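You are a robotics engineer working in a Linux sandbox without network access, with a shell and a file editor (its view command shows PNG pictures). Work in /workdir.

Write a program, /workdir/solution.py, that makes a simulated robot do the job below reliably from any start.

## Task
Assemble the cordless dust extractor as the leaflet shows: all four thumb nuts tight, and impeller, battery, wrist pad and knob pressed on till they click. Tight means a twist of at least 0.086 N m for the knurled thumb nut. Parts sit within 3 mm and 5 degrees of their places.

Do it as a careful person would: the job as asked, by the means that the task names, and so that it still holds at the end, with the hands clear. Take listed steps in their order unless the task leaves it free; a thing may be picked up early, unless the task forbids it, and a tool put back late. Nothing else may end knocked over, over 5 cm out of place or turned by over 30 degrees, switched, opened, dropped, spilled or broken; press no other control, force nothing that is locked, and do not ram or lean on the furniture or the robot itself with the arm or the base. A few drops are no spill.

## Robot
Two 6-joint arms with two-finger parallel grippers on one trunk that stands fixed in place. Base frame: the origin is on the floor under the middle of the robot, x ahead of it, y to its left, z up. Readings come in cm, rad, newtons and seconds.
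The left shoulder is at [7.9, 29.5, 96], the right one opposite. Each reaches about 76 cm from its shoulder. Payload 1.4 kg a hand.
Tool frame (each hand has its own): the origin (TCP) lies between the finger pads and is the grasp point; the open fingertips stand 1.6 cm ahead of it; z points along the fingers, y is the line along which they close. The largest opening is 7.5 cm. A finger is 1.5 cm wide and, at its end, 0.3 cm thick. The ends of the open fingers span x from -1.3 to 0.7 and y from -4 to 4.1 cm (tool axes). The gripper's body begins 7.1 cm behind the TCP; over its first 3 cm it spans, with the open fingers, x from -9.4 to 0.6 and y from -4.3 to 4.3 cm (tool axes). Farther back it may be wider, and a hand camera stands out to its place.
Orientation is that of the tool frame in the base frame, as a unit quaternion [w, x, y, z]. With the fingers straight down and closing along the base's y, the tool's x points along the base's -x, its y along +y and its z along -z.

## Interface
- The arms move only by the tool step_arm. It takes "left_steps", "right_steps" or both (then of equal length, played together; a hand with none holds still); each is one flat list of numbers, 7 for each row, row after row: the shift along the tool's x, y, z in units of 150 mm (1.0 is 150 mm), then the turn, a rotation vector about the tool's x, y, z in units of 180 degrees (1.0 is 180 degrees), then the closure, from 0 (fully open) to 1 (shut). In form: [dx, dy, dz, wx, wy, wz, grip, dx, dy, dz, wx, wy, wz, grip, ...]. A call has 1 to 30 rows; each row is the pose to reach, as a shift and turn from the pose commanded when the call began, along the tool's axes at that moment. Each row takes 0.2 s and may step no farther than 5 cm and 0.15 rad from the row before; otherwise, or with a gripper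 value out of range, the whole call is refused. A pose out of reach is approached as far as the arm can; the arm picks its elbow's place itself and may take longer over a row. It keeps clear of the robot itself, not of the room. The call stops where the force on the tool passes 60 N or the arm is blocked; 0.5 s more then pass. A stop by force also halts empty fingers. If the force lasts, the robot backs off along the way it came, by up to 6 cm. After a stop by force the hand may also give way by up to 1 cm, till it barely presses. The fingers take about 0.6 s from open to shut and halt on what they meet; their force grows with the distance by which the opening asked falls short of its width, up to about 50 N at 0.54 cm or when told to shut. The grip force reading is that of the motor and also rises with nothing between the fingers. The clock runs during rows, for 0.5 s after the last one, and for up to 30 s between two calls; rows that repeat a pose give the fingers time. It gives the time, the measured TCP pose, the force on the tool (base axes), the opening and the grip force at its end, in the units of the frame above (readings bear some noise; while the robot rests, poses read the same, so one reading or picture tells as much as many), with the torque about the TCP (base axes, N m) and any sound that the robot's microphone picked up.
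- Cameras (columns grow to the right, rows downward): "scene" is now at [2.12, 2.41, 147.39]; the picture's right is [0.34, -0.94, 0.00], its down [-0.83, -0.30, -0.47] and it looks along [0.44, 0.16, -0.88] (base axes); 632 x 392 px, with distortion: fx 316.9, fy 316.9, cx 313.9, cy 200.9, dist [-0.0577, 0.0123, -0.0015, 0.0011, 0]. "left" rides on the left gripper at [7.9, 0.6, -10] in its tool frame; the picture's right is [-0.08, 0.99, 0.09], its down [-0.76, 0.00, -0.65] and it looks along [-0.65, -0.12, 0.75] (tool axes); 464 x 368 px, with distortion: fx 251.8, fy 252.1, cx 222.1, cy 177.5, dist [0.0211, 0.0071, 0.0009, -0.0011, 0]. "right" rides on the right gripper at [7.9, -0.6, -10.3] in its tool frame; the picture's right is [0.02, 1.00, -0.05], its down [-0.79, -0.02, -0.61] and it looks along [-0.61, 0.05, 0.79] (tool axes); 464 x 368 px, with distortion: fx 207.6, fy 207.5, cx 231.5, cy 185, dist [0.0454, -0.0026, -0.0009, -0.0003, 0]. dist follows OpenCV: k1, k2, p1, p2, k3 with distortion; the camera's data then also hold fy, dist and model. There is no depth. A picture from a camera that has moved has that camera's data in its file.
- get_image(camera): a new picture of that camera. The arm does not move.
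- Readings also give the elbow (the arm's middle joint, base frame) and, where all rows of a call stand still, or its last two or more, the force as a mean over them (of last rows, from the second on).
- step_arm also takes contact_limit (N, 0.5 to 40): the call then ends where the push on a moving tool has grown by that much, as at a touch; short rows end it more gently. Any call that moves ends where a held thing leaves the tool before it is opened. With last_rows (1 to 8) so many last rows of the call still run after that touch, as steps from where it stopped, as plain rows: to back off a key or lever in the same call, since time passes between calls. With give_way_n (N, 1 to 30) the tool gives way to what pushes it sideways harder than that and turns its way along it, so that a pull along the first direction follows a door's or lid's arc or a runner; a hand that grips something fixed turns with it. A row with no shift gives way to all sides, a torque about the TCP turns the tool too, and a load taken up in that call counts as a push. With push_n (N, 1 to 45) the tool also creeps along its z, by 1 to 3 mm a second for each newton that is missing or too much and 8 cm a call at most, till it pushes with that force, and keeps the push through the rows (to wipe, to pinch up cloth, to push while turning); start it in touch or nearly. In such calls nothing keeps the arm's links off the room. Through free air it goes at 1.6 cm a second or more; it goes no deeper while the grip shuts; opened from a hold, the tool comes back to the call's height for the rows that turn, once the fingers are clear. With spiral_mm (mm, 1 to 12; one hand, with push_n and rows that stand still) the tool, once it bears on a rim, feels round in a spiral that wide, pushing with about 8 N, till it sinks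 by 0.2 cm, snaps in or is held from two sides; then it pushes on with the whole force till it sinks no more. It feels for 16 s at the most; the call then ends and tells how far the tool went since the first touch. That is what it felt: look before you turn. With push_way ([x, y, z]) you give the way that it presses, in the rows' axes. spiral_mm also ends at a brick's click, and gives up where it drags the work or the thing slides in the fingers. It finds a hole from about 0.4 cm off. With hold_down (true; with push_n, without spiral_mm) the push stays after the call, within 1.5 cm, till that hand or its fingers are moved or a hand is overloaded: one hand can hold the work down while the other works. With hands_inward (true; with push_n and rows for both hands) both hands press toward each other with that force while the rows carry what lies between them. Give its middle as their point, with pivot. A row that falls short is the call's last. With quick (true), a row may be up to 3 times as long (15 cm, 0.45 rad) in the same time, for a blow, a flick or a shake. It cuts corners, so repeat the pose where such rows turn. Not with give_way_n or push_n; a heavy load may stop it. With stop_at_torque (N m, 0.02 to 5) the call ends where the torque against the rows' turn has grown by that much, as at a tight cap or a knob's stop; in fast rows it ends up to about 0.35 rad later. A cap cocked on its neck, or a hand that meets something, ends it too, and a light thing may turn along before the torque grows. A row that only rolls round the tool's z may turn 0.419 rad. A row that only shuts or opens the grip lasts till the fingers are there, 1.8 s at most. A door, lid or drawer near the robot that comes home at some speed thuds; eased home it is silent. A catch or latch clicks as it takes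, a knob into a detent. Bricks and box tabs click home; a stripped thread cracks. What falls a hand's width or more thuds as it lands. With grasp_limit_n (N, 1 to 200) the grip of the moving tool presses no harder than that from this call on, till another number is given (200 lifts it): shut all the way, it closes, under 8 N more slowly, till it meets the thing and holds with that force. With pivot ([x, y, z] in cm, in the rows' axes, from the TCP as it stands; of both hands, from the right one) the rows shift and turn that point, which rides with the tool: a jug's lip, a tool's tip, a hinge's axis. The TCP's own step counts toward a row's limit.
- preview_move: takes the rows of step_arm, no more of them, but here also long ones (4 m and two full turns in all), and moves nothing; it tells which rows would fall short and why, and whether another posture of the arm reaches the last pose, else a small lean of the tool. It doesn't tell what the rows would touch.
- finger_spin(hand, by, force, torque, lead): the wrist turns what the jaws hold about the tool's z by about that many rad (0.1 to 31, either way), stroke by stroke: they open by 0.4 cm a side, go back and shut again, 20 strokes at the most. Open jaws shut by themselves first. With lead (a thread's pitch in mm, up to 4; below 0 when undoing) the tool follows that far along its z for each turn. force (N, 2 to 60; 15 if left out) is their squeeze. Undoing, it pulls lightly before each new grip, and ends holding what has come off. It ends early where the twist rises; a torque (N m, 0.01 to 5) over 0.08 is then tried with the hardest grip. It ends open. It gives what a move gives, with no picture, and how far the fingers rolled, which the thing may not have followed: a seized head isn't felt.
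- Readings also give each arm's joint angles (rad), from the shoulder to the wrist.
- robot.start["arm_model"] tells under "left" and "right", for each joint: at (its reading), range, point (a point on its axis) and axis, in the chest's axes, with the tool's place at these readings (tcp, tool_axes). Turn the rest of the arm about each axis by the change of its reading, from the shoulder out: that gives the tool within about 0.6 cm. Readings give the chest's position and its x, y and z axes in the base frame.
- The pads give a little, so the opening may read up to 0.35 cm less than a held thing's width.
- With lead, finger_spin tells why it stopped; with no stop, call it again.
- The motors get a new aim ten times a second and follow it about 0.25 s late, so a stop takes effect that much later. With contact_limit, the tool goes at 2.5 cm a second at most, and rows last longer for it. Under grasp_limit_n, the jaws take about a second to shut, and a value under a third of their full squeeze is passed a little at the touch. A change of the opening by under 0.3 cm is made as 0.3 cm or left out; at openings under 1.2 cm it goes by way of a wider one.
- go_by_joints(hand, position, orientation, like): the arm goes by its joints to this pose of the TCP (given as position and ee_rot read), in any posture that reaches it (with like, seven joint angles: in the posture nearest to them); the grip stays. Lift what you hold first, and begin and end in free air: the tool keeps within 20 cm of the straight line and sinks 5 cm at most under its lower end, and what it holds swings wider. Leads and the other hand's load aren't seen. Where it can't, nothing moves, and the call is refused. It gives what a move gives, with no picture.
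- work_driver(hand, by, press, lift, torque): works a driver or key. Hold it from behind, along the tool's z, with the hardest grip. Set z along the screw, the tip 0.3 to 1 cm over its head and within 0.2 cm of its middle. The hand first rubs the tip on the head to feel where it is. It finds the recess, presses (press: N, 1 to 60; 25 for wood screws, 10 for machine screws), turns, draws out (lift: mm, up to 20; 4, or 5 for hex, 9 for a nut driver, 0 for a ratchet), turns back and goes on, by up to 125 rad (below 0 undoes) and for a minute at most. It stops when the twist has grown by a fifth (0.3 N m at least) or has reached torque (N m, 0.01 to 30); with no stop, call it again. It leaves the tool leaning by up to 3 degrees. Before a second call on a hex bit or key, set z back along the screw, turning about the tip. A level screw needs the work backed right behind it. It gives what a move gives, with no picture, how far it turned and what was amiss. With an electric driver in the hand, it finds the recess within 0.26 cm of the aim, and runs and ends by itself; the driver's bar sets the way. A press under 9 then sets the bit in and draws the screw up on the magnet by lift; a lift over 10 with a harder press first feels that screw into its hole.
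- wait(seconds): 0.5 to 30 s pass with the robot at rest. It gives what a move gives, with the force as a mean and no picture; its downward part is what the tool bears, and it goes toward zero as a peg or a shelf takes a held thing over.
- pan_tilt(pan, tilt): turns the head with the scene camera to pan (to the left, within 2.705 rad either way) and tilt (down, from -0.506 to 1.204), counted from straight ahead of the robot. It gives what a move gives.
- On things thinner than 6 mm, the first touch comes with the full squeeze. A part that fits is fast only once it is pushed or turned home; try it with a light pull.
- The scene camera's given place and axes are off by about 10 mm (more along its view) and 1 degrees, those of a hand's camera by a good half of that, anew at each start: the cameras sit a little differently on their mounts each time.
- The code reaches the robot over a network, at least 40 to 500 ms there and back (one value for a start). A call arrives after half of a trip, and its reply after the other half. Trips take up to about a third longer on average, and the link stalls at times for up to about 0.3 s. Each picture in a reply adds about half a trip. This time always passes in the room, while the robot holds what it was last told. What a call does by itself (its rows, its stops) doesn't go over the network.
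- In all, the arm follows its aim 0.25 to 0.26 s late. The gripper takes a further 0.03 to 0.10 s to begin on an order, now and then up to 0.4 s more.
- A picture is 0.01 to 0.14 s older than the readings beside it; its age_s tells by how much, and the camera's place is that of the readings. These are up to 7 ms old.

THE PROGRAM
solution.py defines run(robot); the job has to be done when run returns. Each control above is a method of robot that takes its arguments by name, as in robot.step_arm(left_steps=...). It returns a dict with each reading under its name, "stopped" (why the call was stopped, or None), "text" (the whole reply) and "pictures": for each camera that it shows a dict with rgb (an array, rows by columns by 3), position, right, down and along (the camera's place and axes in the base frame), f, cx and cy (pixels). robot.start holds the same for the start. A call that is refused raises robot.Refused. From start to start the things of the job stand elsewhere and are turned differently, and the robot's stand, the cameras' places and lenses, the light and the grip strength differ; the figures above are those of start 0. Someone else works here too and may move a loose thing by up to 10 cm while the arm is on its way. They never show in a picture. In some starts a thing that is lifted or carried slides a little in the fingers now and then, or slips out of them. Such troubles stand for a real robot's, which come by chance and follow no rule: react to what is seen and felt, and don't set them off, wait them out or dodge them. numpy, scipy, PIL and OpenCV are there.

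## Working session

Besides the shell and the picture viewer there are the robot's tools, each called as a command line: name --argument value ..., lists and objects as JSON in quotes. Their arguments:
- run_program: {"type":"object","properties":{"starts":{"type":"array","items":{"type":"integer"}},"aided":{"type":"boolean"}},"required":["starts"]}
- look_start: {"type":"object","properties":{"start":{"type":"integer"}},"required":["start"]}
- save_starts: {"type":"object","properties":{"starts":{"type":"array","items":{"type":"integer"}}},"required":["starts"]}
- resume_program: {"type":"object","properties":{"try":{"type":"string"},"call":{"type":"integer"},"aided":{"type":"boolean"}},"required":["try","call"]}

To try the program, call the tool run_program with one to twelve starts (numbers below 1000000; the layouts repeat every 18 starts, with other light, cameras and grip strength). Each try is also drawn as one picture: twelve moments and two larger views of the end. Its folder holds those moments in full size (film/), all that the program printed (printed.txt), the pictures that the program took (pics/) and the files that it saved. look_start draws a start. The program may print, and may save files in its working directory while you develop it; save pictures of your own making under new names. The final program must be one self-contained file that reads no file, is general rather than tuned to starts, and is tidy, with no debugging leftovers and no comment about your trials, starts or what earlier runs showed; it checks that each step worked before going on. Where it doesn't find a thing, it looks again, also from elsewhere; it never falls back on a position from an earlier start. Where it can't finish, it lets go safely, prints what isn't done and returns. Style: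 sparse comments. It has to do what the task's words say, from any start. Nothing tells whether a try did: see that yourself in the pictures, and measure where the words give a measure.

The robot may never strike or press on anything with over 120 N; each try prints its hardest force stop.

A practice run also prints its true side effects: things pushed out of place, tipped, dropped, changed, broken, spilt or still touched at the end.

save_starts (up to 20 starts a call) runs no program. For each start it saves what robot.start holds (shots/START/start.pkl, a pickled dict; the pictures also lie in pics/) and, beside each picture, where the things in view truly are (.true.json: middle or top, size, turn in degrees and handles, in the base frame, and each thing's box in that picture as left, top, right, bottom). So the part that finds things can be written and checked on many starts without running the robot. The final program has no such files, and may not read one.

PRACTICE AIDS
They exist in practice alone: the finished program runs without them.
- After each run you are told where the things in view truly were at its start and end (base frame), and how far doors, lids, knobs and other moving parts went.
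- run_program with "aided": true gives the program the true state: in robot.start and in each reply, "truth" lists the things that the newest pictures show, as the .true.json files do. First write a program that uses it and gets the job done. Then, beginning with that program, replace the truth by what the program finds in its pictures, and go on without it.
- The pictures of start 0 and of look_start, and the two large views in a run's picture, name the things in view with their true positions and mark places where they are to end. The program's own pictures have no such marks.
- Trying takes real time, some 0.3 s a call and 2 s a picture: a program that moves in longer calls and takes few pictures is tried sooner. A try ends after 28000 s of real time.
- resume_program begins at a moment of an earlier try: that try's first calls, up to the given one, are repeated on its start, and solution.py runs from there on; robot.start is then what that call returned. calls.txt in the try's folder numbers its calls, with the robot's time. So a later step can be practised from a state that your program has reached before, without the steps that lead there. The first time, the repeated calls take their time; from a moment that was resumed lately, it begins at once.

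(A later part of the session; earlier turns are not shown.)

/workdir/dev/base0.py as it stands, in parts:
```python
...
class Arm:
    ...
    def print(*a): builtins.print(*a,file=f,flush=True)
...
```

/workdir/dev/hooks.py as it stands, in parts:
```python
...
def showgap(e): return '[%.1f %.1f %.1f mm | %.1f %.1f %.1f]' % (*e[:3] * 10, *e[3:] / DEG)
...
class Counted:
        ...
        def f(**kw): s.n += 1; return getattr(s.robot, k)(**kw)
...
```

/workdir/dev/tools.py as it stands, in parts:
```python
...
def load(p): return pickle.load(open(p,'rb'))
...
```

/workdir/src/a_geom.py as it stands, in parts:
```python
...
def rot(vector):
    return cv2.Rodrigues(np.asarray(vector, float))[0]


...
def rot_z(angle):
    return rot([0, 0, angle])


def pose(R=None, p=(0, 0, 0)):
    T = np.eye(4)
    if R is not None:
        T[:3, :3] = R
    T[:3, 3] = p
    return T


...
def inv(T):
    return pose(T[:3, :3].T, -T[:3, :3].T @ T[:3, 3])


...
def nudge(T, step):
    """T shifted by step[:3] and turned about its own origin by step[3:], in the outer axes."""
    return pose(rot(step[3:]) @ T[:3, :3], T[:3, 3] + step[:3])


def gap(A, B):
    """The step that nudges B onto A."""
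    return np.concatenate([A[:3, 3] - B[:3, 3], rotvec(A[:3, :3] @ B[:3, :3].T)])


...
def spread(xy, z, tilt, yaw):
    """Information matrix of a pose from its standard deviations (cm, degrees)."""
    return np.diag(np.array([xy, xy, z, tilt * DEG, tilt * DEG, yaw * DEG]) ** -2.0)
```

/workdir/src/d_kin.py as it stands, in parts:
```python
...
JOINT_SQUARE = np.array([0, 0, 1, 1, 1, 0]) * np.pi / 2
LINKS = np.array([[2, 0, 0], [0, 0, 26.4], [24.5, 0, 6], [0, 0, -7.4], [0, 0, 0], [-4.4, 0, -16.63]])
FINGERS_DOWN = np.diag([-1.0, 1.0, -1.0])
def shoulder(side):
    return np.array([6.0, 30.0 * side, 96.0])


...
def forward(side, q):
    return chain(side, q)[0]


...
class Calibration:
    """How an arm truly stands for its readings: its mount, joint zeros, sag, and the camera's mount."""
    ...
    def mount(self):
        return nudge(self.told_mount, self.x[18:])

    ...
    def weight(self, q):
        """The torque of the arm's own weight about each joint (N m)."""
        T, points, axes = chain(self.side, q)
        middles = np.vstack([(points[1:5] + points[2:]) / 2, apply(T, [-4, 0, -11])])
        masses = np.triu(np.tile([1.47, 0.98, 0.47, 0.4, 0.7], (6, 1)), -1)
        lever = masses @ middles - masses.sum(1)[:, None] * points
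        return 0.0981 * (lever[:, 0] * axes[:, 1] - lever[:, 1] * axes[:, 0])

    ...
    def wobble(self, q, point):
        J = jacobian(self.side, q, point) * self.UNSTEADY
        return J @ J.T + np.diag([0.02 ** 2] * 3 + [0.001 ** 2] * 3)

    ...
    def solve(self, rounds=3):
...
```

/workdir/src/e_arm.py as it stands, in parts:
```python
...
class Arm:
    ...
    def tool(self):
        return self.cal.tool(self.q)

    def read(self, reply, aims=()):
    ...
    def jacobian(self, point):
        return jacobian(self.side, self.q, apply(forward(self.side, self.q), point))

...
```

```bash
cd /workdir; cat > dev/calfit.py <<'E'
exec(open('/workdir/dev/tools.py').read())
DATA={os.path.basename(p)[:-4]:load(p) for p in sorted(glob.glob('/workdir/dev/cal/*.pkl'))}
def mkcal(D,h,obs,wide=True):
    c0=D['cal'][h]; c=Calibration(c0['side'],c0['told_mount']); c.finger_fits=c0['finger_fits']
    if wide: c.SPREAD=c.SPREAD.copy(); c.SPREAD[6:12]=[.03,.1,.1,.15,.1,.1]; c.SPREAD[:3]=3
    for o in obs:
        cov=np.linalg.inv(o['info']/4+spread(3,3,20,20))+c.wobble(o['q'],o['known'][:3,3])+np.linalg.inv(spread(.05,.05,.3,.4))
        c.sightings.append((o['q'],o['seen'],np.linalg.inv(cov),o['known']))
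    return c
def chis(c):
    out=[]
    for q,seen,info,known in c.sightings:
        m=gap(known,c.tool(q)@c.mount@seen); out.append(np.r_[m@info@m,m])
    return np.array(out)
E
python3 - <<'E'
exec(open('/workdir/dev/calfit.py').read())
np.set_printoptions(precision=1,linewidth=250)
for run,D in DATA.items():
    s=int(run.split('start')[1])
    for h in ('left','right'):
        obs=[o for o in D['obs'] if o['hand']==h]
        if len(obs)<14: continue
        r=[]
        for wide in (0,1):
            c=mkcal(D,h,obs,wide); c.solve(8); r.append(np.median(chis(c)[:,0]))
        print(run[:3],s,s%18,h[0],len(obs),np.round(r,1),c.x[:3],(c.x[3:6]*1e3).round().astype(int),(c.x[6:12]*1e3).round().astype(int),(c.x[13:18]*1e3),c.x[18:21])
E
```

```text
033 72 0 l 15 [1.5 1.5] [-0.4  0.3 -0.3] [  3 -16   2] [ -9  -2  -1 -11 -42  24] [ 1.   0.1  4.7 15.5  5. ] [-0.6 -0.3  0.2]
033 72 0 r 22 [2.8 2.8] [ 0.7  0.1 -0.9] [ -3 -17   1] [  4  -5 -10  44  25  25] [ 0.8  0.6  7.6 13.4  5. ] [ 0.2 -0.3  0.2]
033 78 6 l 34 [2.7 2.7] [ 0.3  0.6 -0.3] [  2 -11   1] [ -5  -7  -7  15 -26 111] [ 1.2  0.3  5.9 22.7  5. ] [ 0.2 -0.  -1.1]
033 78 6 r 15 [3.4 3.7] [ 1.   0.5 -1.1] [  2 -17   0] [ -1 -16 -15  77  27 -32] [ 2.1 -0.2  4.2  8.7  5. ] [-0.3 -0.   0. ]
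033 81 9 l 27 [1.1 1. ] [-1.1 -0.4 -0.1] [ -1 -20  -1] [  4  -2   8 -47  35 -23] [ 1.1  0.2  5.8 14.9  4.9] [0.1 0.2 0.2]
033 81 9 r 15 [1.3 1.2] [ 0.3 -0.1 -0.2] [ -4 -14   0] [ -2 -13   9   0  -5  38] [ 1.1  0.5  6.7 11.9  5. ] [0.3 1.  0.4]
033 82 10 l 22 [3.5 3.5] [ 0.4 -0.  -0.4] [ -4 -26  -3] [ 13  14 -12  32  44  -9] [ 1.1 -0.3  3.6 14.4  5. ] [ 0.5 -0.1 -0.5]
033 82 10 r 16 [2.8 2.6] [ 0.5  0.1 -0.5] [  1 -11   0] [  2 -18  13  21   6 -23] [ 1.3 -0.7 -0.6 14.   5. ] [-0.8 -0.2  0.6]
033 85 13 l 31 [1.1 1.1] [ 0.7 -0.1 -0.2] [ -3 -14   0] [ 2  8 -6 31 11 -3] [ 0.6  0.8  9.8 22.3  5. ] [ 0.8  0.  -0.3]
033 85 13 r 16 [2. 2.] [-1.2 -0.7 -0.1] [ -7 -10  -2] [ -7 -24  13 -61 -54  41] [ 1.7  0.2 10.6 17.9  5. ] [-0.1 -0.4  0.4]
033 86 14 l 24 [2.5 2.7] [-2.  -0.   0.3] [-1 -5  5] [ -18  -21   14 -102  -67  -28] [ 1.7  0.3  5.2 15.2  5. ] [-0.2 -0.3 -0. ]
033 86 14 r 25 [3.8 3.8] [-0.2  0.  -0.4] [  2 -13   1] [  3  -8   0  -7   7 -15] [ 1.1  0.1  7.4 16.4  5. ] [-0.2 -0.3 -0.2]
033 88 16 l 26 [2.5 2.5] [ 0.4 -0.  -0.3] [  2 -17   0] [-2  1 -3 22 -3  7] [ 1.   0.2  5.3 15.   5. ] [-0.2  0.4 -0.5]
033 88 16 r 21 [1.2 1.2] [ 0.  -0.1 -0.3] [  4 -10   0] [ 1  5 -6  3  5 27] [ 0.5  0.5  7.9 16.6  5. ] [ 0.7  0.3 -0.1]
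034 100 10 l 26 [1.8 1.8] [ 0.4 -0.2 -0.3] [ -4 -16  -3] [ 11  -1  -4  25  46 -11] [ 1.1  0.2  6.9 15.6  5. ] [ 0.2  0.3 -0. ]
034 103 13 l 26 [1.2 1.3] [ 0.6 -0.1 -0.4] [ -3 -16   0] [  1   6 -13  42  11  -3] [ 0.8  0.5  9.3 16.9  5. ] [-0.  -0.5  0.3]
034 74 2 r 22 [2.3 2.3] [ 1.  -0.3 -0.4] [ -1 -13   1] [  5 -15  10  35  12 105] [1.3 0.1 3.8 9.9 4.8] [-0.9  0.3  0.9]
034 76 4 l 19 [1.4 1.4] [ 1.3 -0.3 -0.2] [ -5 -15   0] [-2  2  3 53 14 -7] [ 0.8  0.4 10.  18.4  5. ] [ 0.9 -0.1 -1. ]
034 76 4 r 22 [1.5 1.5] [-0.9 -0.3 -0.1] [  1 -15  -2] [ -7   3   3 -40 -29  31] [ 0.9  0.2  9.1 15.7  5. ] [ 0.2  0.1 -0.5]
034 79 7 l 15 [1.5 1.4] [ 0.1 -0.2 -0.1] [ 1 -7 -1] [ 4 -7  6  0 28 24] [ 0.8 -0.   5.8 12.2  5. ] [-0.9  0.2  0.6]
034 79 7 r 20 [1.9 1.9] [ 0.9  0.  -0.6] [ 1 -6  0] [-2 -7 -3 47  7 30] [ 0.8 -0.1  8.  15.9  5. ] [ 0.2  0.3 -0.2]
034 83 11 l 20 [1.5 1.5] [-0.3  0.2 -0. ] [ -2 -13   1] [ -5  10  -9  -7 -20   3] [ 0.7 -0.1  7.6 16.5  4.9] [0.1 0.5 0.3]
034 83 11 r 15 [2. 2.] [-1.4 -0.2 -0.3] [ -4 -16  -3] [-11 -11   0 -50 -32  22] [1.2 0.5 9.1 9.7 5. ] [-0.3 -0.   0.2]
034 86 14 l 24 [3.  3.4] [-2.  -0.2  0.2] [ 1 -6  5] [ -21  -27   20 -105  -69  -30] [ 1.9  0.   7.  14.5  5. ] [-0.2 -0.2  0. ]
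034 86 14 r 15 [3.6 3.7] [-0.2  0.1 -0.6] [  2 -16   1] [  2 -18   2  -4   5 -17] [ 1.7  0.3  8.5 16.7  5. ] [-0.2 -0.3 -0.2]
034 90 0 l 20 [2. 2.] [-0.2  0.4 -0.8] [  4 -16   2] [ -7 -26   0  -3 -42  25] [ 1.8  0.5  4.1 14.7  5. ] [ 0.4 -0.1 -0.6]
034 94 4 l 20 [1.5 1.5] [ 1.3 -0.3 -0.2] [ -5 -15   0] [-1  6  9 48 14 -5] [ 0.6 -0.   9.3 16.7  5. ] [ 0.1  0.5 -0. ]
034 94 4 r 21 [1.3 1.4] [-0.8 -0.3 -0. ] [  3 -16  -1] [ -6   7   3 -40 -28  32] [ 0.7  0.  10.3 20.5  5. ] [-0.7 -0.1  0.8]
034 99 9 l 16 [2.1 2.1] [-0.9 -0.3  0.3] [  3 -15  -2] [  7  -5  15 -59  35 -17] [ 0.9  0.6  9.2 16.6  5. ] [ 0.7 -0.1 -1.2]
035 110 2 l 18 [2.1 2.1] [-1.3 -0.3 -0.3] [-7 -7 -2] [  7  -9 -11 -42  41 -12] [ 1.2  0.4  6.  14.8  5. ] [ 0.5 -0.1  0.1]
035 110 2 r 30 [2.7 2.8] [ 0.8 -0.2 -0.6] [  2 -17   1] [  3 -14   1  38  13 100] [ 1.8  0.4  5.5 18.2  4.9] [ 0.6 -0.2 -0.2]
035 111 3 l 29 [2.4 2.4] [-1.3 -0.  -0.1] [ -4 -13  -2] [  8 -16  13 -63  23 -17] [ 1.6 -0.2  6.4 25.1  5. ] [ 0.1 -0.2 -0.8]
035 111 3 r 30 [8.6 9.5] [ 1.7  0.1 -1.4] [ -2 -23  -2] [ -7   3 -28 126 -12 -27] [ 1.6 -0.6  6.6 15.5  5. ] [ 0.   0.6 -0.5]
035 119 11 l 18 [1.3 1.3] [-0.3  0.3  0.1] [  1 -13   1] [ -3  10 -10  -7 -19   5] [ 0.7  0.1  6.6 17.9  5. ] [-0.2  0.1  0.7]
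035 123 15 l 25 [2.4 2.3] [ 0.  -0.3 -0.1] [  1 -20  -1] [  3   9   1   0  20 -37] [ 0.7  0.1  8.9 17.9  5. ] [0.4 0.  0.2]
035 123 15 r 24 [2.3 2.3] [-0.1  0.2 -0.2] [  2 -14   0] [  0   1  -1  -6   3 -56] [ 1.   0.4  8.  10.9  5. ] [ 0.8 -0.1  0.4]
```

```bash
cd /workdir; cat > dev/calmod.py <<'E'
exec(open('/workdir/dev/calfit.py').read())
from scipy.optimize import least_squares
np.set_printoptions(precision=1,linewidth=250)
def chain2(side,q,dl):
    own=np.array([[0,0,-side],[0,1,0],[0,1,0],[0,1,0],[side,0,0],[0,0,side]],float); R,p=np.eye(3),shoulder(side); ax=[]
    for a,an,l in zip(own,q-JOINT_SQUARE,LINKS+dl): ax.append(R@a); R=R@rot(a*an); p=p+R@l
    return pose(R@FINGERS_DOWN,p),np.array(ax)
def fit(c,extra_sd,base_sd=1.3):
    # extra: 18 link shifts, 3 turns about tcp
    sd=np.r_[c.SPREAD,extra_sd]; sd[:3]=base_sd; mu=np.r_[c.USUAL,np.zeros(21)]; free=sd>0
    Ws=[c.weight(s[0]) for s in c.sightings]; Ls=[np.linalg.cholesky(s[2]).T for s in c.sightings]; Lf=[np.linalg.cholesky(f[1]).T for f in c.finger_fits]
    def res(u,parts=False):
        x=mu.copy(); x[free]+=u*sd[free]; c.x=x[:24]; B,M=c.base,c.mount; r=[]
        for (q,seen,info,known),w,L in zip(c.sightings,Ws,Ls):
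            T,ax=chain2(c.side,q+x[6:12]+x[12:18]*w,x[24:42].reshape(6,3)); T=nudge(T,np.r_[0,0,0,x[42:45]@ax[3:]])
            e=L@gap(known,B@T@M@seen); r.append(e)
        if parts: return x,np.array([e@e for e in r])
        return np.r_[np.concatenate([e/(1+e@e/30)**.25 for e in r]),np.concatenate([L@gap(np.eye(4),M@f[0]) for f,L in zip(c.finger_fits,Lf)]),u]
    s=least_squares(res,np.zeros(free.sum()),max_nfev=8); x,ch=res(s.x,True); return x,ch,2*s.cost
def sdv(links=(),turn=0):
    s=np.zeros((7,3)); s[list(links)]=1.5; s[6]=turn; return s.ravel()
E
python3 - <<'E'
exec(open('/workdir/dev/calmod.py').read())
for run,h in (('035_start111','right'),('033_start86','left'),('035_start110','right'),('033_start78','left'),('033_start85','right')):
    D=DATA[run]; obs=[o for o in D['obs'] if o['hand']==h]; print(run,h)
    for name,e in (('none',sdv()),('turn',sdv((),.1)),('l0',sdv([0])),('l1',sdv([1])),('l2',sdv([2])),('l3',sdv([3])),('l4',sdv([4])),('l5',sdv([5])),('all',sdv(range(6)))):
        c=mkcal(D,h,obs); x,ch,cost=fit(c,e)
        print('  %5s %5.0f %4.1f'%(name,cost,np.median(ch)),x[:3],(x[3:6]*1e3).round().astype(int),(x[6:12]*1e3).round().astype(int),x[24:42][e[:18]>0],(x[42:]*1e3).round())
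E
```

```text
035_start111 right
   none   469 11.9 [ 1.6  0.1 -1.6] [ -2 -25  -2] [ -8   5 -40 136 -13 -28] [] [0. 0. 0.]
   turn   448 11.4 [ 1.7  0.1 -1.2] [ -1 -26  -1] [ -3  34 -52 148   1 -41] [] [-17. -13.  23.]
     l0   415  9.1 [ 2.1  0.4 -0.2] [ -7 -11  -1] [ -3  66 -80 127 -10 -23] [-1.5 -0.3 -0.3] [0. 0. 0.]
     l1   430  9.6 [ 1.8  0.3 -0.2] [ -4 -19  -1] [ -5   4 -23 112 -12 -25] [ 0.2 -0.2 -0.8] [0. 0. 0.]
     l2   446 10.6 [ 1.8  0.3 -1.7] [ -3 -19  -1] [ -5  29 -28 114 -11 -25] [-0.8 -0.3  0.5] [0. 0. 0.]
     l3   465 11.7 [ 1.6  0.1 -1.5] [ -2 -26  -2] [ -6  18 -44 135 -13 -26] [-0.2 -0.1  0.2] [0. 0. 0.]
     l4   464 12.1 [ 1.6  0.1 -1.5] [ -2 -24  -2] [ -9  20 -45 133 -13 -28] [-0.2  0.   0.2] [0. 0. 0.]
     l5   456 12.2 [ 1.6  0.  -1.5] [ -2 -25  -2] [ -7   9 -44 138 -12 -22] [-0.1 -0.1  0. ] [0. 0. 0.]
    all   393  9.3 [ 2.1  0.5 -0.1] [ -8 -11   0] [  0  30 -27  98  -9 -16] [-1.3 -0.1 -0.2  0.5 -0.1 -0.4 -0.1 -0.1  0.6  0.1 -0.1  0.4  0.1  0.1 -0.2 -0.2 -0.1 -0.2] [0. 0. 0.]
033_start86 left
   none   125  2.8 [-2.  -0.   0.3] [ 0 -4  4] [ -18  -24   16 -104  -67  -28] [] [0. 0. 0.]
   turn   120  2.4 [-1.9  0.   0.3] [ 0 -4  5] [ -19  -22   14 -102  -77  -42] [] [-1. 11. 15.]
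     l0   122  2.5 [-2.   0.1  0.1] [-1 -5  5] [ -22  -33   22 -103  -67  -32] [ 0.2 -0.3  0.1] [0. 0. 0.]
     l1   116  2.9 [-2.1  0.1 -0.3] [-1 -7  5] [-22 -19   5 -95 -67 -31] [-0.2 -0.3  0.3] [0. 0. 0.]
     l2   122  2.6 [-1.9  0.   0.3] [ 0 -3  5] [-22 -23   1 -89 -67 -32] [ 0.1 -0.3 -0.4] [0. 0. 0.]
     l3   120  2.4 [-1.9  0.   0.6] [ 0 -4  5] [ -22  -25   18 -107  -67  -32] [-0.  -0.3 -0.3] [0. 0. 0.]
     l4   123  2.7 [-1.9 -0.   0.5] [ 0 -4  5] [ -20  -24   18 -106  -67  -30] [-0.1 -0.1 -0.1] [0. 0. 0.]
     l5   120  2.3 [-1.9  0.   0.5] [-1 -5  4] [ -16  -23   17 -105  -66  -24] [-0.1  0.1 -0.2] [0. 0. 0.]
    all   109  2.7 [-2.   0.1 -0.1] [-1 -6  5] [-20 -13  -5 -84 -66 -28] [ 0.2 -0.  -0.1 -0.1 -0.   0.4 -0.2 -0.  -0.3 -0.1 -0.  -0.  -0.1 -0.1 -0.1 -0.1  0.1 -0.1] [0. 0. 0.]
035_start110 right
   none   117  2.8 [ 0.8 -0.2 -0.6] [  2 -17   1] [  3 -13   0  38  13 100] [] [0. 0. 0.]
   turn   115  2.8 [ 0.8 -0.3 -0.8] [  3 -18   1] [  3 -17   1  36  12 100] [] [5. 2. 1.]
     l0   112  2.5 [ 0.7 -0.3 -0.3] [  4 -20   1] [  2 -16   4  40  14 100] [ 0.2  0.1 -0.4] [0. 0. 0.]
     l1   108  2.5 [ 0.7 -0.3 -0.8] [  5 -20   1] [  2  -2  -4  43  14 100] [0.  0.1 0.2] [0. 0. 0.]
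     l2   114  2.7 [ 0.8 -0.3 -0.6] [  3 -18   0] [  1 -16   6  34  13  99] [0.1 0.1 0.1] [0. 0. 0.]
     l3   114  2.9 [ 0.8 -0.3 -0.6] [  3 -18   0] [  1 -15   0  39  14  99] [ 0.1  0.2 -0.1] [0. 0. 0.]
     l4   116  2.9 [ 0.8 -0.2 -0.6] [  3 -18   1] [  3 -16   1  39  14 100] [ 0.1  0.  -0.1] [0. 0. 0.]
     l5   117  2.8 [ 0.8 -0.2 -0.6] [  2 -17   1] [  3 -13   0  38  13 100] [ 0. -0. -0.] [0. 0. 0.]
    all   106  2.5 [ 0.7 -0.3 -0.3] [  3 -19   0] [ 2  5 -3 36 13 99] [-0.4  0.  -0.4  0.1  0.   0.4  0.1  0.   0.2 -0.   0.  -0.  -0.  -0.   0.   0.   0.   0. ] [0. 0. 0.]
033_start78 left
   none   137  2.7 [ 0.3  0.6 -0.3] [  2 -11   1] [ -5  -7  -7  15 -26 111] [] [0. 0. 0.]
   turn   137  2.7 [ 0.3  0.6 -0.3] [  3 -11   1] [ -4  -7  -8  16 -23 112] [] [-1. -4. -2.]
     l0   137  2.6 [ 0.2  0.6 -0.1] [  3 -11   1] [ -4  -8  -7  15 -27 111] [ 0.   0.1 -0.2] [0. 0. 0.]
     l1   136  2.6 [ 0.2  0.6 -0.5] [  2 -12   1] [ -4  -9  -9  19 -27 111] [0.  0.1 0.1] [0. 0. 0.]
     l2   137  2.6 [ 0.2  0.6 -0.3] [  3 -11   1] [ -4  -8  -4  12 -27 111] [0.  0.  0.1] [0. 0. 0.]
     l3   135  2.9 [ 0.3  0.6 -0. ] [  2 -11   1] [ -4 -10  -5  12 -26 111] [-0.   0.  -0.3] [0. 0. 0.]
     l4   137  2.6 [ 0.3  0.6 -0.4] [  3 -11   1] [ -4  -6  -9  16 -27 111] [-0.   0.1  0.1] [0. 0. 0.]
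     l5   137  2.8 [ 0.3  0.6 -0.4] [  2 -11   1] [ -5  -8  -8  16 -27 109] [ 0.  -0.   0.1] [0. 0. 0.]
    all   131  2.7 [ 0.3  0.5 -0.1] [  3 -11   1] [ -4  -8  -7  12 -28 111] [-0.2  0.  -0.1 -0.   0.   0.1  0.1  0.   0.1 -0.   0.  -0.5 -0.   0.1  0.2  0.   0.   0.2] [0. 0. 0.]
033_start85 right
   none   109  2.1 [-1.2 -0.7 -0.1] [ -8 -10  -2] [ -6 -26  15 -61 -54  41] [] [0. 0. 0.]
   turn    90  2.7 [-1.6 -0.8 -0.6] [ -8 -19  -3] [-12 -38  26 -82 -68  44] [] [30.  7. -8.]
     l0   105  2.1 [-1.4 -0.8 -0.2] [ -5 -14  -2] [ -6 -46  27 -58 -55  42] [ 0.4 -0.1 -0.2] [0. 0. 0.]
     l1   102  2.3 [-1.3 -0.8 -0.9] [ -7 -13  -1] [ -5 -27   4 -49 -56  44] [-0.3 -0.1  0.4] [0. 0. 0.]
     l2   107  2.2 [-1.2 -0.6 -0.3] [ -7 -11  -1] [ -2 -31   5 -48 -54  45] [-0.  -0.3 -0.2] [0. 0. 0.]
     l3    91  2.8 [-1.5 -0.7 -0.5] [ -8 -18  -2] [ -8 -38  23 -54 -61  41] [ 0.6 -0.1 -0. ] [0. 0. 0.]
     l4    90  2.6 [-1.5 -0.7 -0.5] [ -8 -19  -3] [ -9 -34  22 -55 -61  40] [ 0.6 -0.1  0. ] [0. 0. 0.]
     l5   106  2.2 [-1.3 -0.6 -0.6] [ -7 -11  -2] [ -8 -25  10 -56 -54  40] [0.1 0.  0.4] [0. 0. 0.]
    all    88  3.2 [-1.5 -0.7 -0.4] [ -8 -18  -2] [ -9 -26   4 -42 -61  40] [ 0.2  0.  -0.4 -0.3  0.   0.  -0.2  0.  -0.3  0.3  0.  -0.1  0.3 -0.1  0.1 -0.   0.   0.1] [0. 0. 0.]
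```

```bash
cd /workdir; python3 - <<'E'
exec(open('/workdir/dev/calmod.py').read())
for run,h in (('035_start111','right'),):
    D=DATA[run]; obs=[o for o in D['obs'] if o['hand']==h]; print(run,h)
    c=mkcal(D,h,obs); x,ch,cost=fit(c,sdv()); c.x=x[:24]; print(D['cal'][h]['x'][:3],D['cal'][h]['x'][3:18]*1e3)
    for o,r in zip(obs,chis(c)):
        print(o['n'],o['tag'][:12],o['name'][:7],'%.2f'%o['share'],o['count'],o['q'],c.weight(o['q'])[1:],'chi %.0f'%r[0],showgap(r[1:]),o['known'][:3,3])
E
```

```text
035_start111 right
[ 1.2  0.1 -2. ] [ -6.2 -17.5  -6.   -6.   -3.2 -87.1 193.5 -16.9 -19.4   0.    1.5  -1.9   2.3  14.2   5. ]
2 cal chassis 0.94 388 [0.5 1.1 0.5 1.3 1.7 0.7] [12.9  5.3  0.3 -0.  -0. ] chi 153 [-11.1 5.3 -1.3 mm | 0.5 0.2 0.3] [56.6 -4.5 75.1]
3 cal chassis 0.91 421 [0.6 0.7 1.4 0.6 1.8 1.5] [11.   5.5  0.6 -0.1 -0. ] chi 13 [2.4 -0.6 -1.2 mm | 0.2 -0.2 0.1] [56.6 -4.5 75.1]
4 cal chassis 0.90 440 [0.5 0.6 1.5 0.5 1.6 0. ] [10.   5.5  0.7  0.  -0. ] chi 5 [0.6 1.2 -1.2 mm | 0.2 0.0 0.1] [56.6 -4.5 75.1]
5 cal chassis 0.91 473 [ 0.4  0.7  1.4  0.6  1.3 -1.4] [10.8  5.5  0.6  0.1  0. ] chi 3 [0.3 1.3 -0.1 mm | -0.1 0.1 0.2] [56.6 -4.5 75.1]
6 cal chassis 0.88 442 [ 0.4  1.1  0.5  1.3  1.5 -0.6] [13.   5.3  0.3  0.   0. ] chi 236 [-14.0 5.8 -1.9 mm | 0.3 0.8 0.2] [56.6 -4.5 75.1]
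19 pick stud chassis 0.87 398 [0.6 0.8 1.2 0.6 1.6 0. ] [12.   5.7  0.7 -0.  -0. ] chi 12 [2.7 1.0 1.2 mm | 0.3 -0.2 -0.0] [56.6 -4.5 75.1]
20 pick stud chassis 0.85 389 [0.6 0.8 1.3 0.5 1.6 0. ] [11.9  5.5  0.7 -0.  -0. ] chi 4 [0.8 -0.2 1.3 mm | 0.3 -0.2 -0.1] [56.6 -4.5 75.1]
22 pick stud chassis 0.83 356 [0.7 0.8 1.4 0.4 1.6 0.1] [11.4  5.4  0.7 -0.  -0. ] chi 13 [1.3 -3.5 0.6 mm | -0.1 -0.3 -0.3] [54.6 -3.9 75.1]
24 pick stud chassis 0.81 347 [0.7 0.7 1.6 0.3 1.6 0.1] [10.6  5.2  0.7 -0.  -0. ] chi 17 [0.3 -3.7 0.8 mm | -0.1 -0.2 -0.1] [50.4 -2.7 75.1]
26 pick stud chassis 0.89 377 [0.8 0.6 1.8 0.2 1.6 0.2] [ 9.7  5.   0.7 -0.  -0. ] chi 31 [0.8 -4.9 0.8 mm | -0.1 -0.1 0.2] [46.2 -1.8 75.1]
27 pick stud chassis 0.88 413 [0.8 0.5 1.7 0.4 1.7 0.2] [ 9.6  5.3  0.7 -0.  -0. ] chi 8 [-1.5 -1.5 -0.6 mm | 0.1 0.3 0.5] [46.1 -1.8 75.1]
31 put damper chassis 0.88 373 [0.6 0.7 1.4 0.7 1.6 0. ] [11.   5.3  0.4 -0.  -0. ] chi 4 [1.4 -0.4 0.5 mm | 0.2 -0.0 0.4] [46.1 -1.8 75.1]
94 put impeller chassis 0.86 257 [ 0.7  0.5  1.7  0.4  1.5 -0.1] [9.6 5.4 0.7 0.  0. ] chi 21 [3.9 -2.2 0.2 mm | 0.2 -0.0 -0.5] [46.1 -1.8 75.1]
116 put thumb nu chassis 0.87 313 [0.6 0.9 1.1 1.2 1.8 2. ] [11.7  5.  -0.  -0.1 -0. ] chi 12 [0.2 2.2 -1.5 mm | -0.0 -0.2 -0.0] [46.  -1.8 75.1]
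118 tighten chassis 0.94 431 [ 0.6  0.8  1.2  1.   1.4 -1.1] [11.4  5.2  0.2  0.   0. ] chi 3 [1.4 0.3 0.3 mm | 0.0 -0.2 -0.1] [46.  -1.8 75.1]
131 put thumb nu chassis 0.90 306 [0.8 0.6 1.5 0.7 1.6 0. ] [10.4  5.3  0.4  0.  -0. ] chi 5 [1.7 0.1 0.2 mm | 0.4 0.0 -0.1] [45.8 -1.9 75.1]
156 put thumb nu chassis 0.87 311 [0.8 0.8 1.2 1.1 1.8 2. ] [11.2  5.   0.  -0.1 -0. ] chi 10 [1.0 1.9 -0.9 mm | 0.5 0.0 0.1] [45.8 -1.9 75.1]
158 tighten chassis 0.99 104 [ 0.8  0.7  1.3  0.9  1.4 -1.1] [10.8  5.2  0.2  0.   0. ] chi 3 [1.3 -0.5 0.0 mm | -0.2 0.2 -0.1] [45.8 -1.9 75.1]
173 put thumb nu chassis 0.89 316 [ 0.7  0.6  1.5  0.8  1.6 -0.1] [10.1  5.1  0.2  0.   0. ] chi 5 [1.6 -0.7 1.3 mm | 0.1 -0.1 -0.0] [45.6 -1.9 75.1]
182 put thumb nu chassis 0.82 255 [0.6 0.6 1.7 0.8 1.7 1.7] [ 9.4  4.8  0.1 -0.  -0. ] chi 11 [1.2 -2.1 -1.5 mm | 0.3 0.1 0.2] [45.6 -1.9 75.1]
184 tighten chassis 0.86 358 [ 0.7  0.6  1.6  0.8  1.4 -1.1] [9.5 5.  0.2 0.  0. ] chi 4 [0.9 -1.4 -0.2 mm | 0.2 0.0 0.3] [45.6 -1.9 75.1]
204 put thumb nu chassis 0.86 256 [ 0.7  0.8  1.3  0.6  1.6 -0. ] [11.3  5.4  0.5  0.   0. ] chi 8 [2.1 0.4 0.9 mm | 0.5 0.0 0.3] [45.4 -1.9 75.1]
212 put thumb nu chassis 0.86 240 [0.7 1.1 0.8 1.2 1.9 1.7] [12.7  5.2  0.1 -0.1 -0. ] chi 20 [-3.4 2.2 -1.2 mm | -0.2 -0.2 0.3] [45.3 -1.8 75.1]
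213 put thumb nu chassis 0.90 308 [0.7 1.1 0.5 1.4 1.9 1.7] [12.8  5.2  0.1 -0.1 -0. ] chi 121 [-9.7 3.7 0.3 mm | 0.5 0.6 0.5] [45.3 -1.8 75.1]
214 tighten chassis 0.88 169 [ 0.6  1.   0.9  1.   1.2 -1.2] [12.3  5.4  0.3  0.1  0. ] chi 27 [-4.4 2.8 -0.8 mm | 0.0 0.3 0.5] [45.3 -1.8 75.1]
219 tighten chassis 0.88 175 [ 0.7  0.9  1.1  0.9  1.2 -1.2] [12.1  5.3  0.3  0.1  0. ] chi 12 [-2.7 1.2 0.7 mm | -0.0 0.1 -0.1] [45.1 -1.9 75.1]
238 pick battery battery 0.82 147 [ 0.5  0.9  1.1  0.8  1.2 -1. ] [12.1  5.4  0.4  0.1  0. ] chi 18 [-3.6 2.2 -0.1 mm | 0.4 1.0 0.4] [51.2 -3.9 77.2]
246 pick wrist p wrist p 0.96 239 [-0.1  0.5  1.8  0.7  2.   1.5] [ 8.9  4.6  0.2 -0.1 -0. ] chi 8 [0.8 0.5 0.2 mm | -1.0 -0.5 -0.4] [ 45.9 -36.   75.1]
247 pick wrist p wrist p 0.98 183 [-0.1  0.6  1.8  0.6  2.   1.5] [ 9.   4.4  0.2 -0.1 -0. ] chi 13 [-1.5 1.0 0.6 mm | -0.9 -0.1 -0.3] [ 45.9 -36.   75.1]
249 put wrist pa chassis 0.91 136 [ 0.5  0.8  1.4  0.5  1.2 -1. ] [11.2  5.3  0.5  0.1  0. ] chi 28 [-1.7 -3.9 -6.2 mm | -8.6 0.8 1.0] [44.9 -2.  75.1]
```

```bash
cd /workdir; cat > dev/calmod2.py <<'E'
exec(open('/workdir/dev/calfit.py').read())
from scipy.optimize import least_squares
np.set_printoptions(precision=1,linewidth=250)
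def comp(side,q,d,lam,w):
    J=jacobian(side,q)*np.r_[.01,.01,.01,w,w,w][:,None]
    return J.T@np.linalg.solve(J@J.T+lam**2*np.eye(6),np.r_[d*.01,0,0,0])
def fit(c,lam,w,mode,base_sd=.05):
    sd=np.r_[c.SPREAD,2,2,2]; sd[:3]=base_sd; mu=np.r_[c.USUAL,np.zeros(3)]
    Ws=[c.weight(s[0]) for s in c.sightings]; Ls=[np.linalg.cholesky(s[2]).T for s in c.sightings]; Lf=[np.linalg.cholesky(f[1]).T for f in c.finger_fits]
    def res(u,parts=False):
        x=mu+u*sd; c.x=x[:24]; B,M=c.base,c.mount; r=[]
        for (q,seen,info,known),wt,L in zip(c.sightings,Ws,Ls):
            t=q+x[6:12]; d=x[24:27]
            if mode==0: t=t+comp(c.side,q,d,lam,w)
            if mode==1: t=t+comp(c.side,t,d,lam,w)
            if mode==2:
                t0=t
                for _ in range(3): t=t0+comp(c.side,t,d,lam,w)
            e=L@gap(known,B@forward(c.side,t+x[12:18]*wt)@M@seen); r.append(e)
        if parts: return x,np.array([e@e for e in r])
        return np.r_[np.concatenate([e/(1+e@e/30)**.25 for e in r]),np.concatenate([L@gap(np.eye(4),M@f[0]) for f,L in zip(c.finger_fits,Lf)]),u]
    s=least_squares(res,np.zeros(len(sd)),max_nfev=10); x,ch=res(s.x,True); return x,ch,2*s.cost
E
cat > /tmp/t.py <<'E'
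import sys; A=sys.argv[1:]
exec(open('/workdir/dev/calmod2.py').read())
run,h=A
D=DATA[run]; obs=[o for o in D['obs'] if o['hand']==h and o['n']!=249]; out=[run+h]
for lam,w,mode in [(l,w,m) for m in (0,2) for l,w in ((.01,1),(.03,1),(.05,1),(.1,1),(.05,.3),(.05,0))]:
    c=mkcal(D,h,obs); x,ch,cost=fit(c,lam,w,mode)
    out.append(' '.join(map(str,(lam,w,mode,' %5.0f %4.1f'%(cost,np.median(ch)),x[:3],(x[3:6]*1e3).round().astype(int),(x[6:12]*1e3).round().astype(int),x[13:18]*1e3,x[24:]))))
print('\n'.join(out))
E
export OMP_NUM_THREADS=1; python3 /tmp/t.py 035_start111 right & python3 /tmp/t.py 033_start86 left; wait
```

```text
033_start86left
0.01 1 0    134  2.9 [-0.  0. -0.] [ 0 -4  4] [ -18  -24   22 -110  -65  -29] [ 1.7  0.3  5.4 14.6  5. ] [-1.8 -0.1  0.5]
0.03 1 0    118  2.6 [-0.  0. -0.] [-1 -8  5] [ -19  -22   14 -103  -66  -29] [ 2.   0.3  5.3 14.8  5. ] [-2.  -0.   0.3]
0.05 1 0    118  2.7 [-0.  0. -0.] [ -2 -11   5] [-20 -29   6 -93 -66 -30] [ 2.7  0.5  4.5 14.8  5. ] [-2.3 -0.  -0.1]
0.1 1 0    188  5.3 [-0.1  0.  -0. ] [-1 -6  5] [-21 -68  22 -92 -64 -31] [ 4.1  1.5  2.  13.8  5. ] [-2.2 -0.2 -0.4]
0.05 0.3 0    130  3.3 [-0.  0. -0.] [ -2 -10   5] [ -20  -34   15 -103  -66  -30] [ 2.5  0.6  5.1 15.6  5. ] [-2.2 -0.  -0.1]
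0.05 0 0    250  9.3 [-0.1  0.  -0. ] [4 5 4] [ -15  -97   70 -141  -60  -16] [ 3.7  1.4  5.3 17.1  5. ] [-1.3 -0.2 -0. ]
0.01 1 2    118  2.6 [ 0. -0. -0.] [-2 -6  5] [ -18  -25   14 -100  -67  -29] [ 2.   0.3  5.  15.2  5. ] [-2.   0.   0.1]
0.03 1 2    118  2.6 [-0.  0. -0.] [-2 -7  5] [-19 -28  11 -96 -67 -29] [ 2.3  0.5  4.5 15.2  5. ] [-2.1  0.  -0. ]
0.05 1 2    127  3.0 [-0.  0. -0.] [-2 -8  5] [-19 -37  10 -92 -67 -29] [ 2.8  0.8  3.8 14.9  5. ] [-2.2  0.  -0.2]
0.1 1 2    185  4.8 [-0.1  0.  -0. ] [-1 -3  5] [-19 -69  25 -93 -66 -30] [ 4.   1.4  1.8 13.8  5. ] [-2.2 -0.1 -0.5]
0.05 0.3 2    135  3.5 [-0.  0. -0.] [-2 -8  5] [ -19  -41   18 -101  -67  -29] [ 2.7  0.8  4.2 15.7  5. ] [-2.1  0.  -0.2]
0.05 0 2    251  9.4 [-0.1  0.  -0. ] [3 5 4] [ -14  -93   70 -141  -59  -16] [ 3.6  1.3  4.5 17.3  5. ] [-1.3 -0.1 -0. ]
035_start111right
0.01 1 0    332  6.2 [-0.1 -0.1 -0. ] [ -5 -19  -1] [ -4   4  -4 105 -11 -23] [ 0.8 -0.3  7.1 14.7  5. ] [ 2.2  0.2 -0.8]
0.03 1 0    335  7.0 [-0.1 -0.  -0. ] [ -5 -17  -1] [ -4   3  -3 105 -10 -23] [ 0.7 -0.6  7.5 13.4  5. ] [ 2.3  0.2 -0.8]
0.05 1 0    333  6.6 [-0. -0. -0.] [ -6 -16  -1] [ -4   9  -2 101 -10 -23] [ 0.3 -0.7  8.3 12.5  5. ] [ 2.4  0.2 -0.6]
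0.1 1 0    377  6.8 [0. 0. 0.] [ -6 -17  -1] [ -5  32 -19 105 -11 -25] [-0.6 -1.2  9.3 12.2  5. ] [ 2.4  0.3 -0.5]
0.05 0.3 0    390  9.3 [-0. -0. -0.] [ -4 -19  -2] [ -6  10 -25 126 -10 -26] [ 0.9 -1.   7.6 12.   5. ] [ 2.1  0.3 -1.1]
0.05 0 0    478 15.9 [0.1 0.  0. ] [  0 -29  -3] [-10  73 -76 152 -19 -38] [-0.2 -1.   7.9 11.1  5.1] [ 1.3 -0.  -0.6]
0.01 1 2    408 10.5 [0.1 0.  0. ] [ -2 -25  -2] [ -8  -9 -26 138 -13 -27] [ 2.  -2.1  7.4 14.8  5. ] [ 1.6  0.1 -2. ]
0.03 1 2    354  7.6 [-0.1 -0.  -0. ] [ -4 -19  -1] [ -5   2  -7 111 -11 -23] [ 0.9 -0.8  6.7 15.8  5. ] [ 2.1  0.1 -1.1]
0.05 1 2    331  7.2 [-0. -0. -0.] [ -5 -14  -1] [ -4   5   5  97 -11 -22] [ 0.2 -0.5  7.9 13.6  5. ] [ 2.5  0.2 -0.7]
0.1 1 2    385  6.4 [0.1 0.  0. ] [ -6 -15  -1] [ -5  32 -14 101 -12 -26] [-0.8 -1.3  9.2 12.5  5. ] [ 2.4  0.3 -0.6]
0.05 0.3 2    393  9.8 [-0. -0. -0.] [ -4 -17  -2] [ -6   7 -21 126 -11 -26] [ 0.8 -1.   7.2 13.   5. ] [ 2.2  0.2 -1.2]
0.05 0 2    482 15.9 [0.1 0.  0. ] [  1 -29  -2] [-10  78 -75 151 -18 -38] [-0.4 -1.2  7.9 11.6  5.1] [ 1.3 -0.1 -0.6]
```

```bash
cd /workdir; cat > /tmp/t.py <<'E'
import sys; A=sys.argv[1:]
exec(open('/workdir/dev/calmod2.py').read())
for run,h in (('035_start111','right'),('033_start86','left'),('035_start111','left'),('034_start83','right')):
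    D=DATA[run]; obs=[o for o in D['obs'] if o['hand']==h and o['n']!=249]
    c=mkcal(D,h,[o for o in obs if o['q'][2]>1.25],False); c.SPREAD=c.SPREAD.copy(); c.SPREAD[6:12]=[.01,.005,.005,.1,.1,.1]; c.SPREAD[:3]=3; c.SPREAD[13:15]=.0003; c.solve(8); x=c.x
    print(run,h,x[:3],(x[3:6]*1e3).round().astype(int),(x[6:12]*1e3).round().astype(int),x[13:18]*1e3)
    c=mkcal(D,h,obs); c.x=x
    for o,r in sorted(zip(obs,chis(c)),key=lambda a:a[0]['q'][2]):
        R=rot_z(c.side*o['q'][0]); e=np.r_[R@r[1:4],R@r[4:]]
        if o['q'][2]<1.35 or run[-3:]+h=='111right': print('  ',o['n'],' '.join('%.2f'%a for a in o['q']),showgap(e),'d',R@x[:3])
E
python3 /tmp/t.py
```

```text
035_start111 right [ 2.2  0.1 -0.7] [ -2 -19  -5] [ -2  -1   4  93  -9 -22] [ 1.   0.5  9.9 13.2  5. ]
   6 0.42 1.12 0.49 1.28 1.47 -0.64 [-17.8 11.2 -3.0 mm | 0.5 0.7 0.2] d [ 2.1 -0.8 -0.7]
   213 0.73 1.12 0.54 1.39 1.90 1.67 [-11.6 12.2 -1.0 mm | 0.9 0.4 0.4] d [ 1.7 -1.4 -0.7]
   2 0.53 1.09 0.55 1.26 1.69 0.68 [-14.3 11.6 -2.5 mm | 0.6 0.2 0.2] d [ 2.  -1.  -0.7]
   212 0.74 1.07 0.75 1.24 1.90 1.68 [-5.9 6.7 -2.1 mm | -0.1 0.2 0.2] d [ 1.7 -1.4 -0.7]
   214 0.64 0.96 0.93 1.04 1.24 -1.18 [-5.0 5.9 -1.4 mm | 0.0 0.2 0.4] d [ 1.8 -1.2 -0.7]
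   219 0.66 0.92 1.05 0.93 1.25 -1.16 [-3.6 3.7 0.1 mm | -0.1 0.2 -0.1] d [ 1.8 -1.2 -0.7]
   116 0.58 0.90 1.09 1.16 1.81 1.99 [-1.6 4.0 -1.8 mm | 0.0 0.0 -0.1] d [ 1.9 -1.1 -0.7]
   238 0.48 0.91 1.11 0.80 1.19 -1.04 [-4.2 3.9 -0.5 mm | 0.7 0.7 0.4] d [ 2.  -0.9 -0.7]
   19 0.61 0.83 1.18 0.59 1.58 0.04 [0.8 0.2 1.0 mm | 0.0 -0.3 -0.0] d [ 1.9 -1.1 -0.7]
   118 0.59 0.81 1.18 0.98 1.41 -1.15 [-0.7 0.5 0.1 mm | -0.2 -0.1 -0.2] d [ 1.9 -1.1 -0.7]
   156 0.81 0.82 1.22 1.10 1.79 1.96 [0.1 3.8 -1.7 mm | 0.5 -0.2 -0.0] d [ 1.6 -1.5 -0.7]
   20 0.62 0.84 1.30 0.46 1.58 0.04 [-0.3 0.3 0.7 mm | 0.0 -0.2 -0.1] d [ 1.9 -1.2 -0.7]
   158 0.82 0.73 1.32 0.93 1.41 -1.13 [-0.2 0.7 -0.1 mm | -0.1 0.4 -0.2] d [ 1.6 -1.5 -0.7]
   204 0.70 0.77 1.34 0.60 1.55 -0.04 [1.0 0.4 0.6 mm | 0.3 -0.1 0.3] d [ 1.8 -1.3 -0.7]
   3 0.60 0.69 1.36 0.64 1.81 1.46 [0.1 0.2 -1.2 mm | 0.1 -0.2 0.2] d [ 1.9 -1.1 -0.7]
   31 0.57 0.73 1.36 0.70 1.58 0.03 [-0.4 0.0 0.4 mm | 0.1 0.0 0.4] d [ 1.9 -1.1 -0.7]
   5 0.36 0.66 1.40 0.62 1.35 -1.40 [-0.1 0.8 0.6 mm | -0.2 -0.0 0.2] d [ 2.1 -0.7 -0.7]
   22 0.66 0.79 1.42 0.38 1.59 0.08 [-1.0 -2.3 -0.1 mm | -0.4 -0.1 -0.3] d [ 1.8 -1.2 -0.7]
   131 0.79 0.64 1.45 0.70 1.57 0.03 [0.7 1.0 0.2 mm | 0.2 -0.1 -0.1] d [ 1.6 -1.5 -0.7]
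   173 0.67 0.63 1.49 0.83 1.56 -0.13 [-0.1 0.1 1.2 mm | 0.0 0.0 -0.1] d [ 1.8 -1.3 -0.7]
   4 0.47 0.55 1.55 0.51 1.57 0.02 [0.2 1.5 -0.5 mm | 0.1 -0.0 0.1] d [ 2.  -0.9 -0.7]
   184 0.70 0.56 1.61 0.81 1.41 -1.13 [0.2 -0.0 0.0 mm | -0.0 -0.0 0.3] d [ 1.8 -1.3 -0.7]
   24 0.73 0.68 1.61 0.30 1.62 0.14 [-0.9 -1.3 -0.0 mm | -0.3 0.0 -0.1] d [ 1.7 -1.4 -0.7]
   182 0.61 0.58 1.66 0.82 1.67 1.73 [-0.0 -0.1 -1.6 mm | 0.4 0.0 0.1] d [ 1.9 -1.2 -0.7]
   94 0.66 0.51 1.67 0.44 1.51 -0.12 [2.2 -2.7 0.7 mm | -0.0 -0.1 -0.5] d [ 1.8 -1.2 -0.7]
   27 0.80 0.53 1.72 0.37 1.65 0.21 [-0.9 2.2 -0.7 mm | 0.1 0.3 0.5] d [ 1.6 -1.5 -0.7]
   26 0.81 0.59 1.78 0.25 1.65 0.21 [-0.8 -1.9 -0.1 mm | -0.2 0.2 0.2] d [ 1.6 -1.5 -0.7]
   246 -0.06 0.53 1.79 0.68 2.02 1.48 [0.8 -0.1 0.1 mm | -0.6 -0.4 -0.5] d [ 2.2  0.3 -0.7]
   247 -0.06 0.58 1.85 0.55 2.01 1.49 [-0.6 0.0 -0.3 mm | -0.5 0.0 -0.4] d [ 2.2  0.3 -0.7]
033_start86 left [-2.1  0.   0.2] [ -3 -11  16] [ -7  -3  -1 -92 -68 -29] [ 1.1  0.5  4.2 15.2  5. ]
   77 0.45 1.03 0.71 1.37 1.50 -0.85 [6.6 4.2 -5.8 mm | -0.0 0.2 -0.5] d [-1.9 -0.9  0.2]
   69 0.64 0.95 1.03 0.78 1.66 0.10 [-1.2 0.0 0.2 mm | -0.3 0.2 -0.0] d [-1.7 -1.3  0.2]
   16 0.50 0.84 1.08 1.22 1.63 -0.05 [1.2 0.3 -1.0 mm | 0.1 -0.0 -0.1] d [-1.9 -1.   0.2]
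   79 0.56 0.84 1.09 1.18 1.76 0.81 [0.6 0.5 0.3 mm | 0.2 -0.1 0.5] d [-1.8 -1.1  0.2]
   20 0.43 0.92 1.10 0.78 1.62 0.00 [1.9 0.7 -1.2 mm | 0.0 0.1 0.3] d [-2.  -0.9  0.2]
   11 0.44 0.82 1.11 1.17 1.51 -0.70 [0.5 0.0 0.1 mm | 0.2 -0.0 -0.1] d [-2.  -0.9  0.2]
   50 0.72 0.80 1.27 0.79 1.60 -0.09 [0.7 0.3 -0.1 mm | 0.1 -0.1 -0.0] d [-1.6 -1.4  0.2]
   81 0.25 0.89 1.28 0.65 1.77 0.32 [0.4 0.3 -0.4 mm | 0.2 -0.3 -0.4] d [-2.1 -0.5  0.2]
   22 0.46 0.90 1.29 0.59 1.66 0.04 [2.5 2.7 0.5 mm | 0.2 -0.2 0.7] d [-1.9 -0.9  0.2]
   74 0.51 0.71 1.32 1.11 1.50 -0.86 [-0.6 -0.3 0.9 mm | 0.0 0.1 -0.4] d [-1.9 -1.   0.2]
   28 0.55 0.76 1.34 0.87 1.60 -0.09 [-0.7 0.3 -0.2 mm | -0.1 0.0 -0.3] d [-1.8 -1.1  0.2]
   15 0.58 0.70 1.34 1.06 1.74 0.64 [-0.8 -0.9 -0.1 mm | 0.0 0.0 -0.1] d [-1.8 -1.1  0.2]
035_start111 left [-1.4 -0.1  0. ] [ -4 -16  -6] [  3  -1   2 -62  21 -19] [ 1.1  0.5  7.4 16.3  5. ]
   234 0.54 1.21 0.63 1.02 0.99 -0.92 [3.9 7.9 -2.7 mm | -0.2 0.0 1.2] d [-1.2 -0.8  0. ]
   227 0.51 1.14 0.77 0.94 0.99 -0.94 [1.7 3.4 -1.6 mm | -0.0 -0.2 0.8] d [-1.2 -0.8  0. ]
   12 0.51 0.99 0.84 0.99 1.33 -1.38 [-1.2 0.1 -0.0 mm | 0.0 0.2 0.2] d [-1.2 -0.8  0. ]
   366 0.28 0.95 0.85 1.27 1.12 -1.26 [-0.5 -0.5 -1.6 mm | 0.0 -0.0 -0.1] d [-1.3 -0.5  0. ]
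   14 0.64 0.97 0.88 0.96 1.74 1.37 [-0.9 -0.1 -0.0 mm | 0.1 -0.0 0.2] d [-1.1 -0.9  0. ]
   330 0.22 0.92 0.93 0.91 1.62 0.22 [1.8 -0.1 -0.4 mm | 0.1 -0.4 -0.1] d [-1.4 -0.4  0. ]
   13 0.57 0.94 0.93 0.89 1.54 0.00 [-0.1 -0.6 0.2 mm | 0.2 0.1 0.5] d [-1.1 -0.8  0. ]
   236 0.53 0.91 0.97 0.95 1.37 0.68 [0.3 -0.7 0.4 mm | 0.2 -0.6 0.5] d [-1.2 -0.8  0. ]
   367 0.28 0.93 1.00 1.12 1.12 -1.26 [-0.9 -0.3 -0.7 mm | 0.1 -0.1 -0.2] d [-1.3 -0.5  0. ]
   235 0.74 0.90 1.02 0.93 1.69 -0.68 [-0.6 0.7 -0.1 mm | 0.1 0.4 0.5] d [-1. -1.  0.]
   11 0.48 0.89 1.03 0.83 1.28 -0.47 [-0.3 -0.2 0.8 mm | 0.2 0.2 0.1] d [-1.2 -0.7  0. ]
   15 0.67 0.89 1.03 0.82 1.79 0.47 [0.2 -0.7 0.6 mm | 0.1 0.0 0.1] d [-1.1 -0.9  0. ]
   324 0.44 0.88 1.03 0.80 1.76 0.41 [1.7 0.3 -0.4 mm | -0.1 -0.4 -0.2] d [-1.2 -0.7  0. ]
   331 0.23 0.91 1.07 0.78 1.64 0.22 [-0.2 0.2 -0.2 mm | 0.0 -0.1 -0.1] d [-1.4 -0.4  0. ]
   310 0.45 0.97 1.09 0.78 1.15 -0.79 [0.0 -1.2 -0.9 mm | 0.4 -0.4 1.1] d [-1.2 -0.7  0. ]
   59 0.58 0.86 1.16 0.82 1.57 0.11 [-1.4 0.4 -0.1 mm | 0.1 0.4 -0.3] d [-1.1 -0.8  0. ]
   325 0.45 0.87 1.16 0.66 1.76 0.41 [0.1 0.6 -0.5 mm | 0.0 -0.1 -0.2] d [-1.2 -0.7  0. ]
   368 0.49 0.66 1.20 1.17 1.15 -1.03 [-0.2 2.0 -1.1 mm | 0.3 0.4 0.9] d [-1.2 -0.7  0. ]
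   80 0.66 0.84 1.20 0.85 1.42 -0.31 [-0.1 0.6 -0.3 mm | 0.0 0.2 -0.3] d [-1.1 -0.9  0. ]
   351 0.88 0.78 1.22 0.82 1.95 0.83 [-1.1 -2.1 -7.2 mm | -4.0 2.6 0.6] d [-0.8 -1.1  0. ]
   43 0.78 0.82 1.23 0.80 1.53 0.04 [0.2 0.2 0.2 mm | 0.1 -0.2 -0.1] d [-1. -1.  0.]
   78 0.22 0.89 1.24 0.72 1.49 -0.13 [1.2 -0.3 -0.3 mm | -0.0 -0.3 0.2] d [-1.4 -0.4  0. ]
   304 0.63 0.75 1.28 0.81 1.70 -0.67 [-0.2 0.3 0.0 mm | 0.1 -0.0 0.6] d [-1.1 -0.9  0. ]
   60 0.58 0.81 1.30 0.67 1.58 0.11 [-0.8 -0.2 0.0 mm | -0.1 0.4 -0.1] d [-1.1 -0.8  0. ]
   354 0.23 0.70 1.34 0.65 1.65 0.22 [0.5 -0.6 0.2 mm | 0.1 -0.1 -0.3] d [-1.4 -0.4  0. ]
034_start83 right [-1.5 -0.2 -0.3] [ -3 -19  -9] [ -4  -3  -2 -50 -31  22] [ 1.1  0.5  7.2 12.2  5. ]
   7 0.72 0.89 0.92 1.47 1.59 -0.02 [1.2 -0.2 -0.6 mm | 0.1 -0.2 -0.4] d [-1.3  0.8 -0.3]
   118 0.52 0.80 1.23 1.20 1.51 1.14 [0.9 1.4 0.4 mm | 0.3 -0.1 -0.3] d [-1.4  0.5 -0.3]
   1 0.72 0.70 1.27 1.17 1.55 0.02 [0.4 -0.3 -0.1 mm | 0.0 -0.2 -0.1] d [-1.3  0.8 -0.3]
```

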